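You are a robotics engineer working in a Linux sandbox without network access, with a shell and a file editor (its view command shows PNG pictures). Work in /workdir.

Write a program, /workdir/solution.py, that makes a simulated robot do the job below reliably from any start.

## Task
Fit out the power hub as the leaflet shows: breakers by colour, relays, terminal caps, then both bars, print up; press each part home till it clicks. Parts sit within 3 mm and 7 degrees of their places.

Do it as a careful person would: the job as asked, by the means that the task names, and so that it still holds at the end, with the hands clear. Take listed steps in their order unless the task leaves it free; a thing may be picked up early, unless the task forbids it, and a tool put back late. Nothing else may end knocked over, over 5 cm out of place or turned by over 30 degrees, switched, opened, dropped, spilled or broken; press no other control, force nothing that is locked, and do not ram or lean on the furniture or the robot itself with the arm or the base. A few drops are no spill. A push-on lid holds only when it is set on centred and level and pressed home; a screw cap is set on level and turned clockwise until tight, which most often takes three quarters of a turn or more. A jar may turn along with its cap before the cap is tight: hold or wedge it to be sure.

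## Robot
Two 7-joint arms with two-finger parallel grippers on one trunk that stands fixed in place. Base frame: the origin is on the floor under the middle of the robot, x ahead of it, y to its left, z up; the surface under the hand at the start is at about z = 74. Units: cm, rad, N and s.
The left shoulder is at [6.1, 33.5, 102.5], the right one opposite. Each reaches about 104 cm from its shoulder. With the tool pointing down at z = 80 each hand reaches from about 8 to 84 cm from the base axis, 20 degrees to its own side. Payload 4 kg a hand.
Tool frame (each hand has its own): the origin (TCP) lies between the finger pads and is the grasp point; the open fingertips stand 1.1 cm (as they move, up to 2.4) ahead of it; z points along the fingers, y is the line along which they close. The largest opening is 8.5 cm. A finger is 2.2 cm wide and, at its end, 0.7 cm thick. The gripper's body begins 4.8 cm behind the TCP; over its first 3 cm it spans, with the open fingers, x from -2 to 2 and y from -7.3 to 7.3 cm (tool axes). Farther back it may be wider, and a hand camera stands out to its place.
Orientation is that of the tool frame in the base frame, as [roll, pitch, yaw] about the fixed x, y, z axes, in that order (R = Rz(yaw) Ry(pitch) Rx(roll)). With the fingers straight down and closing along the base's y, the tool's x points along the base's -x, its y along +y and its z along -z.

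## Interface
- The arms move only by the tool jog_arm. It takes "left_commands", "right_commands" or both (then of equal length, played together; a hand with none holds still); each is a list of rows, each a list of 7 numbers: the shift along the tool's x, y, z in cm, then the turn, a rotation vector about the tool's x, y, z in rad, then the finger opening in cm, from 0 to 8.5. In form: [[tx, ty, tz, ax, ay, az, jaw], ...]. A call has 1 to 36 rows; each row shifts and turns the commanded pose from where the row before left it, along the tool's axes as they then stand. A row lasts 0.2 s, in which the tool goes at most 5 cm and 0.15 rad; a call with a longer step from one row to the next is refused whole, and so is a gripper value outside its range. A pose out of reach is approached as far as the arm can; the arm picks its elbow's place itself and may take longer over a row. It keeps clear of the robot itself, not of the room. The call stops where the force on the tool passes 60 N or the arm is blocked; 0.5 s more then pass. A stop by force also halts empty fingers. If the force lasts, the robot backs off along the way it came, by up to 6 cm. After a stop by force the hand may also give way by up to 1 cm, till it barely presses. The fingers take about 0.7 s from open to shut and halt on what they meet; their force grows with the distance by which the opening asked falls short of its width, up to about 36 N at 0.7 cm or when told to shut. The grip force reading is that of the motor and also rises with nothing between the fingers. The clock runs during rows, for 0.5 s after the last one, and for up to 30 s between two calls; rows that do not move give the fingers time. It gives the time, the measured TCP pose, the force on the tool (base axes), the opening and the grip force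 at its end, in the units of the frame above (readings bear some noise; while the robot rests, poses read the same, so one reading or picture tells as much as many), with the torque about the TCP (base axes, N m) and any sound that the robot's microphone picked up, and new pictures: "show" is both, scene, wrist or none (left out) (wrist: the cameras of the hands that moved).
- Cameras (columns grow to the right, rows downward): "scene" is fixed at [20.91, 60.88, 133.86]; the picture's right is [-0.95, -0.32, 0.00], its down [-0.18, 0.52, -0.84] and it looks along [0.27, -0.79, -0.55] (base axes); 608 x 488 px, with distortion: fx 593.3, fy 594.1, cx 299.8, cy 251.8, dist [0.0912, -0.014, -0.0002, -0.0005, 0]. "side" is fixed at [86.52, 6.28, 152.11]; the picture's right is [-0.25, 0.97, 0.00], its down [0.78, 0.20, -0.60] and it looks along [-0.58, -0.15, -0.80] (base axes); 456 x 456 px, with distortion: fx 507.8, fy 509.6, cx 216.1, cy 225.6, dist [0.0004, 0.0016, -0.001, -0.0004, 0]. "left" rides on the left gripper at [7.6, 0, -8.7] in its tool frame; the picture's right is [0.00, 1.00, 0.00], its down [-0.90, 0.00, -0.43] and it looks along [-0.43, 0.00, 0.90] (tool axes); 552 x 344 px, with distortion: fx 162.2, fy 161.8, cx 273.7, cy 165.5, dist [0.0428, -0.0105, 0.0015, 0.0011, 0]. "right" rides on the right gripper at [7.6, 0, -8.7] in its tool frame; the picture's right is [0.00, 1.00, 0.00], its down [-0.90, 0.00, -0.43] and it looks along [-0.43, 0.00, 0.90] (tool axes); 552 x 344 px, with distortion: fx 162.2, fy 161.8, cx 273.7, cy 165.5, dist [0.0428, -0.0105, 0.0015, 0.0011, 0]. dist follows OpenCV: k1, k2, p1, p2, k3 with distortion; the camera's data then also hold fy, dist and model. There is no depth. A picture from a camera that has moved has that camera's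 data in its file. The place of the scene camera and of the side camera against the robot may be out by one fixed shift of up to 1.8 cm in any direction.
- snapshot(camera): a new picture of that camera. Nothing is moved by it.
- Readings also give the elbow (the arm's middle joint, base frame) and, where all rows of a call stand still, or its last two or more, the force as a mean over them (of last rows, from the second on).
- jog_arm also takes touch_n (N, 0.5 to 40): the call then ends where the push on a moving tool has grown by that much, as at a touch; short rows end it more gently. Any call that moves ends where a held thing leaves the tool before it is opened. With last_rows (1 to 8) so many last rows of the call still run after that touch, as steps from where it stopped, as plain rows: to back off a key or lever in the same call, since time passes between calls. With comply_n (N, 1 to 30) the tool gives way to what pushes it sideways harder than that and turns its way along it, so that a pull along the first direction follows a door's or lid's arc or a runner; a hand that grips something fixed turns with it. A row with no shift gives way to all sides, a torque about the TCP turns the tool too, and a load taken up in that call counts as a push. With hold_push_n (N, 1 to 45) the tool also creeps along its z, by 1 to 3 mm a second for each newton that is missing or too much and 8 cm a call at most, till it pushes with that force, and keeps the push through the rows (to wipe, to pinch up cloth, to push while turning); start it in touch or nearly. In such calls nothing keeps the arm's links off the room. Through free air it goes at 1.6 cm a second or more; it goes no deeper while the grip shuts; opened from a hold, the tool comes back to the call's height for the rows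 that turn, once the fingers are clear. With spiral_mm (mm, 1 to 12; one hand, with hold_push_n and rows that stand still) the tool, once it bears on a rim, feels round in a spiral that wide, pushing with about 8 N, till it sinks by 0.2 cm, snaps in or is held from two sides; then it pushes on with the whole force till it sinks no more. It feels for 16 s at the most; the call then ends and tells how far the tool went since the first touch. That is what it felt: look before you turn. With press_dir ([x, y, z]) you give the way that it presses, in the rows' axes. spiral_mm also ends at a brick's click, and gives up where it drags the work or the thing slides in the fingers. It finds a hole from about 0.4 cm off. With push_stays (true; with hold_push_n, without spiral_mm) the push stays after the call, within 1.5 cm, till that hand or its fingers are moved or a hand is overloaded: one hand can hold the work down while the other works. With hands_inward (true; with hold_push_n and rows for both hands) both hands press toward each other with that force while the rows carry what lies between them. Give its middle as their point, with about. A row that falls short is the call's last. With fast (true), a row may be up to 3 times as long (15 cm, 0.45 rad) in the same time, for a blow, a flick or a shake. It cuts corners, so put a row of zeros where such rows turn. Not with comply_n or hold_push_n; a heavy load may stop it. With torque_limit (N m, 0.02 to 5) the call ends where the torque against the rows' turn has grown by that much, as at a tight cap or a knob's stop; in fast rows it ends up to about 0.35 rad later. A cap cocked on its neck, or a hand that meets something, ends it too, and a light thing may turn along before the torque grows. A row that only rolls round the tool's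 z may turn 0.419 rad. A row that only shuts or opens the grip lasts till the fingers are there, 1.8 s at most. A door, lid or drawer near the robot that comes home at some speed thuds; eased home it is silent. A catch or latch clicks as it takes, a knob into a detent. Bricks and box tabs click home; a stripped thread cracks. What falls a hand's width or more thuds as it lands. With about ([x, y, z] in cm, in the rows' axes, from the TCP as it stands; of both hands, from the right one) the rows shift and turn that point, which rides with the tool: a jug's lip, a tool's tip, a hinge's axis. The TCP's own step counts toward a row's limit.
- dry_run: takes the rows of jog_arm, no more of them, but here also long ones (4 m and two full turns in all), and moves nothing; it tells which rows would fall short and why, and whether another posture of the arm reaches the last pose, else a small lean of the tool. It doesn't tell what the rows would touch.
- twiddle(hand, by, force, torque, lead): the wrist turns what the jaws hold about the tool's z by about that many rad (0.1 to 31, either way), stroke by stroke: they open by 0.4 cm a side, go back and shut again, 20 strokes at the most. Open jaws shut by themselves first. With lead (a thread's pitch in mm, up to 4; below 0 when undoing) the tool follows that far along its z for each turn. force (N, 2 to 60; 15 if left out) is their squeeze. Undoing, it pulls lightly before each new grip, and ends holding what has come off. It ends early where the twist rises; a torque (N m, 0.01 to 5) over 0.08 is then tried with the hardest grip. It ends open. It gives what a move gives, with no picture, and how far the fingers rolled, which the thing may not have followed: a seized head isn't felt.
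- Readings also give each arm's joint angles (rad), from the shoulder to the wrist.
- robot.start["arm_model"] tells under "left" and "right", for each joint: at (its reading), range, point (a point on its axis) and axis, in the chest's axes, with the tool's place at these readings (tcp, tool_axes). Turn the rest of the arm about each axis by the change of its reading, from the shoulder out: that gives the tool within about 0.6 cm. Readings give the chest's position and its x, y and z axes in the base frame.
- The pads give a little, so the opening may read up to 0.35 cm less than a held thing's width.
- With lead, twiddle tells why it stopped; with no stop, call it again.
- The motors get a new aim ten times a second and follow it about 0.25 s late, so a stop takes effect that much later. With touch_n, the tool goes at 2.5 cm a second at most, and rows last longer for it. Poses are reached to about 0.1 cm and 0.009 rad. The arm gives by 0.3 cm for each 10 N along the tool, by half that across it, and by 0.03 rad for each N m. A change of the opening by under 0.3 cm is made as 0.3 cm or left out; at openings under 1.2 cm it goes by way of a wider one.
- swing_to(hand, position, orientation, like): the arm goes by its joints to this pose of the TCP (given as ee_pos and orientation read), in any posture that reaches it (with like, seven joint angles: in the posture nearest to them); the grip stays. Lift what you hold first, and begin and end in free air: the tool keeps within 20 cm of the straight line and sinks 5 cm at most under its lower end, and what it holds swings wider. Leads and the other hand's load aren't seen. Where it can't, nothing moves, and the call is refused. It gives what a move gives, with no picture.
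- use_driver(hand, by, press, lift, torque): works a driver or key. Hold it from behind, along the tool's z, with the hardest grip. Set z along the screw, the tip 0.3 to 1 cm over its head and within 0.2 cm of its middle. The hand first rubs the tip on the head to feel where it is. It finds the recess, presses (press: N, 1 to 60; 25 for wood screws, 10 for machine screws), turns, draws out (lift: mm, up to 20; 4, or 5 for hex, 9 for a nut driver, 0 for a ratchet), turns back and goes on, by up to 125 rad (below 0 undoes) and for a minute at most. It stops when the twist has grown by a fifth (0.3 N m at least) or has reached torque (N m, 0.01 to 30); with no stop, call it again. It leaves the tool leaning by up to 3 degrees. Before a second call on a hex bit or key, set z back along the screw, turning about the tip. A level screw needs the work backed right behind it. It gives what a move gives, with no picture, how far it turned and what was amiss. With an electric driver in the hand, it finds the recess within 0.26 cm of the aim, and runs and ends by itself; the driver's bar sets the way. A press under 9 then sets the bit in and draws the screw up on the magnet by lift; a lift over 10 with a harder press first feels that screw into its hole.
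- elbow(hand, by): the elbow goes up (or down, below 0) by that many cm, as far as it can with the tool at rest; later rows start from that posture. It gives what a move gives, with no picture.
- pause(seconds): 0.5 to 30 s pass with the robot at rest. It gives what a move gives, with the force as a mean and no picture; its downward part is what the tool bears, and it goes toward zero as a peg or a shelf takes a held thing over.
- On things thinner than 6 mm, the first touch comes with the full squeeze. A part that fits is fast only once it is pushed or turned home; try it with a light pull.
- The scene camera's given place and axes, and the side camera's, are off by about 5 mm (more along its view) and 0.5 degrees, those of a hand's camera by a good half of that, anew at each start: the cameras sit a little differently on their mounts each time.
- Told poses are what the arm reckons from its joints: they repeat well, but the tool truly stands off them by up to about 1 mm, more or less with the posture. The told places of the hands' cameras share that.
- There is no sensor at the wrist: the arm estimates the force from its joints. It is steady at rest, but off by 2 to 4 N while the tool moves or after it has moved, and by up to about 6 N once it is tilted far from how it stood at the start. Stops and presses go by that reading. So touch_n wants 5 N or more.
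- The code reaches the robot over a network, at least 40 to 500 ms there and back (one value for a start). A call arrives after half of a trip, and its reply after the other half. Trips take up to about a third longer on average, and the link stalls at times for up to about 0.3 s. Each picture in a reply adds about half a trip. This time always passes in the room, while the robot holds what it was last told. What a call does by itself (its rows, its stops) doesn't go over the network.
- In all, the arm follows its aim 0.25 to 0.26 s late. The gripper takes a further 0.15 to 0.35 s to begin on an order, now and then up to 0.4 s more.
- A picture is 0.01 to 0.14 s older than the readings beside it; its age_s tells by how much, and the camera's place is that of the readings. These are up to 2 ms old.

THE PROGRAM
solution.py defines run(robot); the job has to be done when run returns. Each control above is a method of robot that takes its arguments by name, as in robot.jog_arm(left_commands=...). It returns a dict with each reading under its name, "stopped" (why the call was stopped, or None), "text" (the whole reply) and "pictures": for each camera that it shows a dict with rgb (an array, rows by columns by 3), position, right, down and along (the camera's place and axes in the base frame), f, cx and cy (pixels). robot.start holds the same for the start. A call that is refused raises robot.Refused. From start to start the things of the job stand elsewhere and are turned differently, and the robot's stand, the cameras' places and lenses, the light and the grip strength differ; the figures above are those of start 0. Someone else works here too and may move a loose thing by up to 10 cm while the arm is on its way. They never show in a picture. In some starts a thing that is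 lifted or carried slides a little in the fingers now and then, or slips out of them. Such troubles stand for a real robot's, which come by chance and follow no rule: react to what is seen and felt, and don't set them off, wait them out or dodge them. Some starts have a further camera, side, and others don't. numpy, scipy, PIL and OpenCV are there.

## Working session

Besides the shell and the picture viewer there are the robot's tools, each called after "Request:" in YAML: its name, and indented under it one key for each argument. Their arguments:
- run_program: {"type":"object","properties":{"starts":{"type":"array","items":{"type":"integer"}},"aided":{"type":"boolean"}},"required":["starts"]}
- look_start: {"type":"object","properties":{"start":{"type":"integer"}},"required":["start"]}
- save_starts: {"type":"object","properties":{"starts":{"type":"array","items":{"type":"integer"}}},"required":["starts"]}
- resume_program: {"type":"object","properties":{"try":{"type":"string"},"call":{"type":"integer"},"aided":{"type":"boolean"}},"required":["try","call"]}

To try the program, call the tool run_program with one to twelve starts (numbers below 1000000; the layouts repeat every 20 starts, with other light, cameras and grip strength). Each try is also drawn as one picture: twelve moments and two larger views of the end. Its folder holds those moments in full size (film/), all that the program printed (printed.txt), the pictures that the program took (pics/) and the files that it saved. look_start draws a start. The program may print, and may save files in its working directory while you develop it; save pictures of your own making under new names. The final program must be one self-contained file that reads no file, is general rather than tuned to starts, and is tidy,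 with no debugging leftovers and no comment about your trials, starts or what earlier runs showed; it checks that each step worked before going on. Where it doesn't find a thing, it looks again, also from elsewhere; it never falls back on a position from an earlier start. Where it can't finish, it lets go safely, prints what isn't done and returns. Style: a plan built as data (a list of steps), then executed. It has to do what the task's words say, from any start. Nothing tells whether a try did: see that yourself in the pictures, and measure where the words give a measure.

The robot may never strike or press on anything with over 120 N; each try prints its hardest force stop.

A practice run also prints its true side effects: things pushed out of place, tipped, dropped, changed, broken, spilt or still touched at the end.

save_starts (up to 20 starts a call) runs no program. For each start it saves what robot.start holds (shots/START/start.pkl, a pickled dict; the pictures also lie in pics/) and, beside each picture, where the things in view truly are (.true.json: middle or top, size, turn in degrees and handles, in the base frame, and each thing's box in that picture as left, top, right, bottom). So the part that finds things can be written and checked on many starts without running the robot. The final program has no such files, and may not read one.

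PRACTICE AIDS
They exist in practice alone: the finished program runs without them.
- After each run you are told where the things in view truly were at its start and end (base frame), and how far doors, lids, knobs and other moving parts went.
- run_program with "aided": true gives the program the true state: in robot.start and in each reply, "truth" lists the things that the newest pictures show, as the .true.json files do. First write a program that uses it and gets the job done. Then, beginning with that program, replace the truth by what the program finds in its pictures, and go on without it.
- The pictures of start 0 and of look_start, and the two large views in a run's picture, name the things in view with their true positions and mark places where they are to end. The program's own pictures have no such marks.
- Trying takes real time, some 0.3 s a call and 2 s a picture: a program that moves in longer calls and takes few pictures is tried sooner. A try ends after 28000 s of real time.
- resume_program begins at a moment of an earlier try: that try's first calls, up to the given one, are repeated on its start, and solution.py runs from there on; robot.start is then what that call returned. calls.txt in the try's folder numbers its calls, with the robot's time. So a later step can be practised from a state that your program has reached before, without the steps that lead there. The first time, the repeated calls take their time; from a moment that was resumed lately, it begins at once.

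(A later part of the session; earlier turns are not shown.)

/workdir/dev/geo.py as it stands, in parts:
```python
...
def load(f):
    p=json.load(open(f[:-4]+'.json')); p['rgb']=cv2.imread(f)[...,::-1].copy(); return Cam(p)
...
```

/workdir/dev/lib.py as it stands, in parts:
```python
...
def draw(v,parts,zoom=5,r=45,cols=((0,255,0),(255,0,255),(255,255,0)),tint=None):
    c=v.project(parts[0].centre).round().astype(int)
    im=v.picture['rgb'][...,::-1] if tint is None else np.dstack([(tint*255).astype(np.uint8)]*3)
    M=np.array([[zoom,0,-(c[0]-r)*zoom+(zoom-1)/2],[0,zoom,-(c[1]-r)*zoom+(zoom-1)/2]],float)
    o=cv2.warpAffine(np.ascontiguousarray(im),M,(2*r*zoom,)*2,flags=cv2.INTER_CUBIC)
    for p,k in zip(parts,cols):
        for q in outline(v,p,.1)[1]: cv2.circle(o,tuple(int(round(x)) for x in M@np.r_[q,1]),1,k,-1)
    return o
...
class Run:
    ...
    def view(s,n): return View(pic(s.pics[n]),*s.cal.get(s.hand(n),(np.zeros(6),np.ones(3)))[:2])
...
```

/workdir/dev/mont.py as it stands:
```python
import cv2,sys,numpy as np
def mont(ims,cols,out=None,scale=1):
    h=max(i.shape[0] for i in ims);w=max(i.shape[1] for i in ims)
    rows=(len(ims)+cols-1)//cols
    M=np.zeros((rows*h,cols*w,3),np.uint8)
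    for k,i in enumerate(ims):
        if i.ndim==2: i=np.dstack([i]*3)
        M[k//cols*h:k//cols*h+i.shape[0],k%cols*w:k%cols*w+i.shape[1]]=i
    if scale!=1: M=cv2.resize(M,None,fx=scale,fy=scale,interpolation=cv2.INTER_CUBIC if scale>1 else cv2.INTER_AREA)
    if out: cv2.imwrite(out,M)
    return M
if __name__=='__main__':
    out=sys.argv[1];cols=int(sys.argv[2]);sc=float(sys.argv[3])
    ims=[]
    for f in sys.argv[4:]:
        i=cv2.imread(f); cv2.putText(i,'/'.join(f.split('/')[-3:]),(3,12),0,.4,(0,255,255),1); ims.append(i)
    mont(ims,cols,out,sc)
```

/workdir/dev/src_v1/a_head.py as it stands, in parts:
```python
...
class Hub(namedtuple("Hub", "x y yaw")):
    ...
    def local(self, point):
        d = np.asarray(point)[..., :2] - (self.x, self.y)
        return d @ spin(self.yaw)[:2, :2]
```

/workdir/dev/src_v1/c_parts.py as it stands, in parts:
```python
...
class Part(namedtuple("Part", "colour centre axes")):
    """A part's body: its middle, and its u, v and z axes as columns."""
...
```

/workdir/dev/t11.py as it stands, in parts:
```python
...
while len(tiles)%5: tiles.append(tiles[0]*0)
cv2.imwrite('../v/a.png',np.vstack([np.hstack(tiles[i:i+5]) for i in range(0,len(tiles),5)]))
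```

```bash
cd /workdir/dev; grep -h -A1 DRY ../runs/013_start103/log.txt | cut -c1-900; grep -h DROP ../runs/013_*/log.txt | sed -E "s/DROP \{'name': '([a-z ]*)', 'centre': (\[[^]]*\]).*'tilt': ([0-9]*).*foot_top_z': (\[[^]]*\]).*/\1 \2 t\3 \4/" | sort | paste - - | column -t -s$'\t' | cut -c1-150
cat > fallen.py <<'E'
from lib import *
def cases(pat='../runs/013_*'):
    for d in sorted(glob.glob(pat)):
        try: I=pickle.load(open(d+'/index.pkl','rb'))
        except FileNotFoundError: continue
        R=Run(d)
        for k,c in enumerate(I):
            if not c['calls']: continue
            T=[t for t in R.L[c['calls'][-2]][2]['truth'] if t['name']==c['truth']['name']]
            if T: 
                t=min(T,key=lambda t:np.linalg.norm(np.subtract(t['centre'],c['truth']['centre'])))
                c['truth']=t
            c['R']=R; c['id']=f"{R.start}.{k}"; yield c
if __name__=='__main__':
    tiles=[]
    for c in cases():
        if c['colour'] in sys.argv[1].split(','):
            R=c['R']
            for n in (c['calls'][:-1]+[c['calls'][-1]])[:4]:
                o=draw(R.view(n),[Part('orange',np.array(c['truth']['centre']),np.eye(3))],zoom=3,r=27,cols=())
                cv2.putText(o,f"{c['id']} t{c['truth']['tilt']}",(3,14),0,.45,(255,255,255)); tiles.append(o)
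    tiles=tiles[int(sys.argv[2])*4:int(sys.argv[3])*4]
    while len(tiles)%8: tiles.append(tiles[0]*0)
    cv2.imwrite('../v/a.png',np.vstack([np.hstack(tiles[i:i+8]) for i in range(0,len(tiles),8)]))
E
python3 fallen.py red,black 0 14
```

```text
DRY {'stopped': None, 'text': "left hand would fall short: row 3 (row 3: the arm would meet the robot's body; short by 61.1 cm and 0.0 rad; no clear posture reaches the last pose from here; it does with the tool turned by [-0.14, -0.07, 0.209] rad about the base axes)", 'left hand would fall short': "row 3 (row 3: the arm would meet the robot's body; short by 61.1 cm and 0.0 rad; no clear posture reaches the last pose from here; it does with the tool turned by [-0.14, -0.07, 0.209] rad about the base axes)", 'truth': [{'name': 'relay', 'centre': [53.0, 24.3, 76.5], 'size': [2.6, 2.6, 3.7], 'yaw': -5.0, 'tilt': 0, 'foot_top_z': [74.7, 78.4]}, {'name': 'relay', 'centre': [53.1, -15.8, 76.5], 'size': [2.6, 2.6, 3.7], 'yaw': 5.0, 'tilt': 0, 'foot_top_z': [74.7, 78.4]}, {'name': 'orange breaker', 'centre': [43.4, 25.2, 76.4], 'size': [0.9, 2.9, 3.4], 'yaw': -5.0, 'tilt': 0, 'foot_top_z': [74.
DRY {'stopped': None, 'text': 'every row is in reach', 'every row is in reach': '', 'truth': [{'name': 'relay', 'centre': [53.0, 24.3, 76.5], 'size': [2.6, 2.6, 3.7], 'yaw': -5.0, 'tilt': 0, 'foot_top_z': [74.7, 78.4]}, {'name': 'relay', 'centre': [53.1, -15.8, 76.5], 'size': [2.6, 2.6, 3.7], 'yaw': 5.0, 'tilt': 0, 'foot_top_z': [74.7, 78.4]}, {'name': 'orange breaker', 'centre': [43.4, 25.2, 76.4], 'size': [0.9, 2.9, 3.4], 'yaw': -5.0, 'tilt': 0, 'foot_top_z': [74.7, 78.1]}, {'name': 'green breaker', 'centre': [35.5, -17.4, 76.4], 'size': [0.9, 2.9, 3.4], 'yaw': 5.0, 'tilt': 0, 'foot_top_z': [74.7, 78.1]}, {'name': 'orange breaker', 'centre':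 [31.5, 26.3, 76.4], 'size': [0.9, 2.9, 3.4], 'yaw': -5.0, 'tilt': 0, 'foot_top_z': [74.7, 78.1]}, {'name': 'yellow breaker', 'centre': [43.5, -16.7, 76.4], 'size': [0.9, 2.9, 3.4], 'yaw': 5.0, 'tilt': 0, 'foot_top_z': [74.7, 78.1]}, {'name': 'green
== Seat(colour='orange', u=-3.0, v=1.0)bash: column: command not found
```

View /workdir/v/a.png

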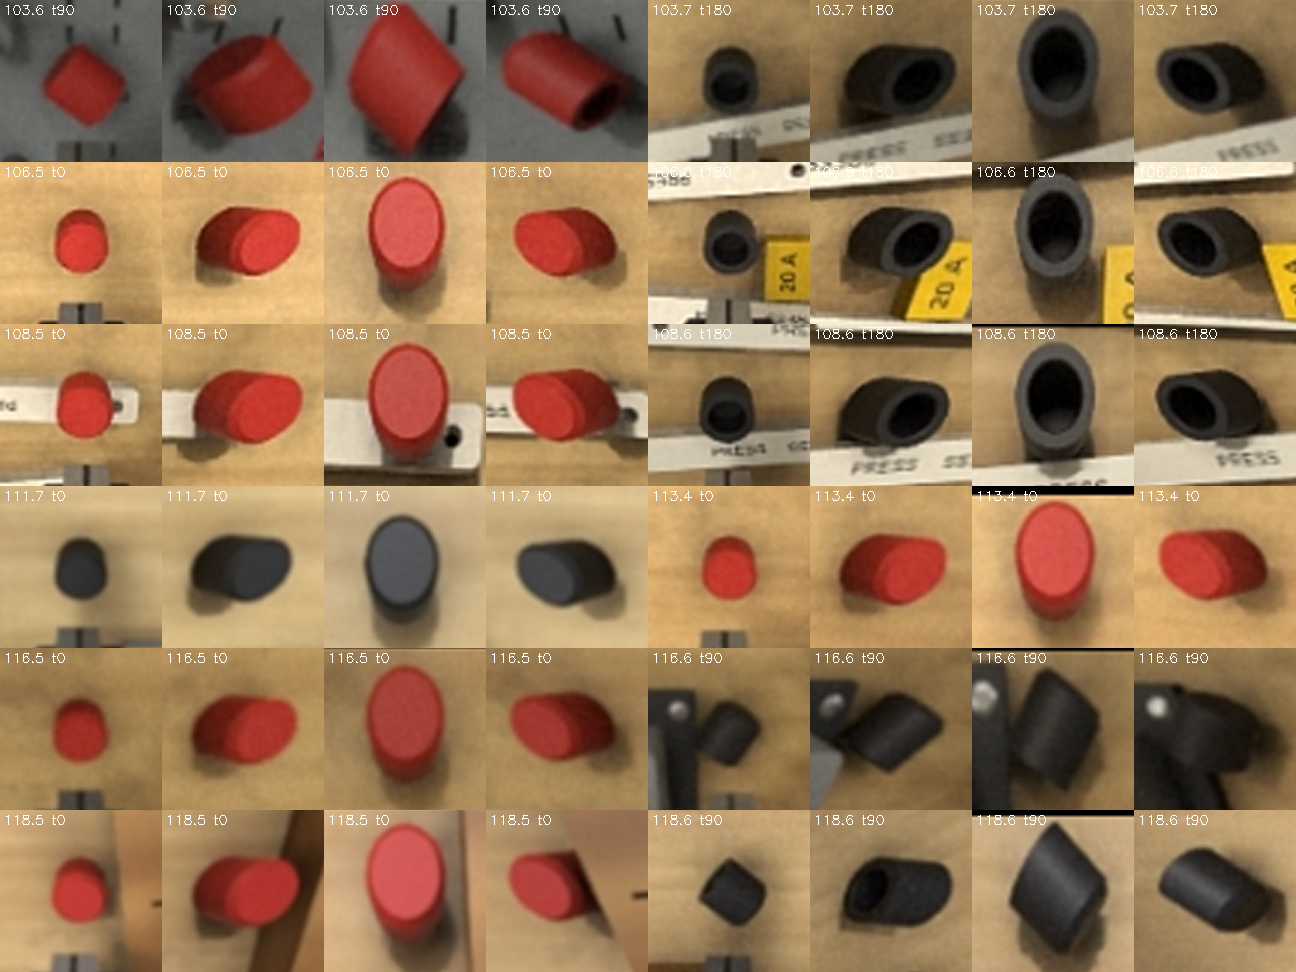

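```bash
cd /workdir/dev; python3 fallen.py blue 0 14; cp ../v/a.png ../v/b.png; python3 fallen.py orange,green,yellow 0 16; python3 - <<'E'
from fallen import *
for c in cases():
    t=c['truth']; h=c['R'].hub0
    print(c['id'],c['colour'][:3],h.local(np.array(t['centre'])).round(1).tolist(),t['centre'][2],'t',t['tilt'],t['foot_top_z'][0],end=' | ')
E
```

```text
103.0 yel [-10.2, -14.0] 74.4 t 90 74.0 | 103.1 yel [-13.5, 6.5] 75.0 t 90 74.0 | 103.2 gre [-19.7, -21.6] 76.3 t 90 75.9 | 103.3 ora [0.7, -8.1] 77.6 t 90 77.2 | 103.4 blu [-7.3, -15.9] 75.8 t 180 74.0 | 103.5 blu [3.3, 15.7] 75.3 t 90 74.0 | 103.6 red [-1.0, 5.8] 78.3 t 90 76.8 | 103.7 bla [-14.0, -4.4] 75.0 t 180 74.0 | 103.8 whi [-11.9, -4.9] 75.5 t 0 75.0 | 106.0 ora [0.1, 4.8] 78.9 t 180 77.2 | 106.1 yel [-12.8, 3.8] 74.4 t 90 74.0 | 106.2 gre [-8.8, -10.0] 74.4 t 90 74.0 | 106.3 blu [2.5, 20.7] 76.6 t 0 74.7 | 106.4 blu [-0.2, 5.1] 78.9 t 90 77.2 | 106.5 red [-22.8, -5.9] 75.0 t 0 74.0 | 106.6 bla [-14.4, 0.6] 75.0 t 180 74.0 | 106.7 whi [9.9, -3.7] 74.5 t 0 74.0 | 108.0 yel [4.0, -3.7] 77.6 t 90 77.2 | 108.1 gre [-14.1, -21.6] 76.4 t 0 74.7 | 108.2 ora [-0.9, -14.2] 74.9 t 92 74.0 | 108.3 blu [1.0, 19.7] 75.3 t 90 74.0 | 108.4 blu [0.3, 1.5] 78.5 t 90 77.2 | 108.5 red [-16.8, 7.0] 76.0 t 0 75.0 | 108.6 bla [-13.3, -3.1] 75.0 t 180 74.0 | 108.7 whi [-3.5, -2.3] 79.9 t 0 79.4 | 111.0 gre [-6.9, 21.3] 76.4 t 0 74.7 | 111.1 yel [-16.3, -21.6] 76.3 t 90 75.9 | 111.2 gre [-10.0, -14.8] 74.4 t 90 74.0 | 111.3 gre [-9.5, -16.4] 75.1 t 116 74.0 | 111.4 ora [-18.5, -5.6] 74.4 t 90 74.0 | 111.5 blu [3.0, 6.2] 78.9 t 0 77.0 | 111.6 blu [-2.8, 5.5] 79.1 t 0 77.2 | 111.7 bla [-17.6, -13.3] 75.0 t 0 74.0 | 111.8 whi [-14.0, -3.5] 74.5 t 0 74.0 | 113.0 ora [4.8, -9.4] 77.6 t 90 77.2 | 113.1 yel [-6.0, -19.8] 76.4 t 0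 74.7 | 113.2 blu [13.1, -1.5] 75.3 t 90 74.0 | 113.3 blu [-1.4, 4.8] 78.5 t 90 77.2 | 113.4 red [-14.6, 11.8] 75.0 t 0 74.0 | 113.5 whi [-15.4, -3.4] 74.5 t 0 74.0 | 116.0 ora [-4.3, 21.8] 76.3 t 90 75.9 | 116.1 gre [-13.1, 8.2] 75.2 t 118 74.0 | 116.2 gre [-3.0, -1.4] 77.7 t 0 76.0 | 116.3 ora [-5.7, -20.0] 76.3 t 90 75.9 | 116.4 blu [-1.4, 0.6] 78.5 t 90 77.2 | 116.5 red [-20.4, 12.6] 75.0 t 0 74.0 | 116.6 bla [-5.5, 14.8] 75.1 t 90 73.8 | 116.7 whi [-10.6, 1.7] 76.7 t 86 74.0 | 116.8 whi [-19.6, -0.6] 74.5 t 0 74.0 | 118.0 yel [-8.0, -6.4] 74.8 t 89 74.0 | 118.1 gre [-6.9, -15.0] 74.7 t 82 73.8 | 118.2 ora [0.0, 0.5] 77.6 t 90 77.2 | 118.3 blu [8.7, 3.9] 75.3 t 90 74.0 | 118.4 blu [9.2, 9.5] 75.3 t 90 74.0 | 118.5 red [-12.7, 17.0] 75.0 t 0 74.0 | 118.6 bla [-20.7, -19.5] 75.1 t 90 73.5 | 118.7 whi [-13.2, -3.0] 74.5 t 0 74.0 | 
```

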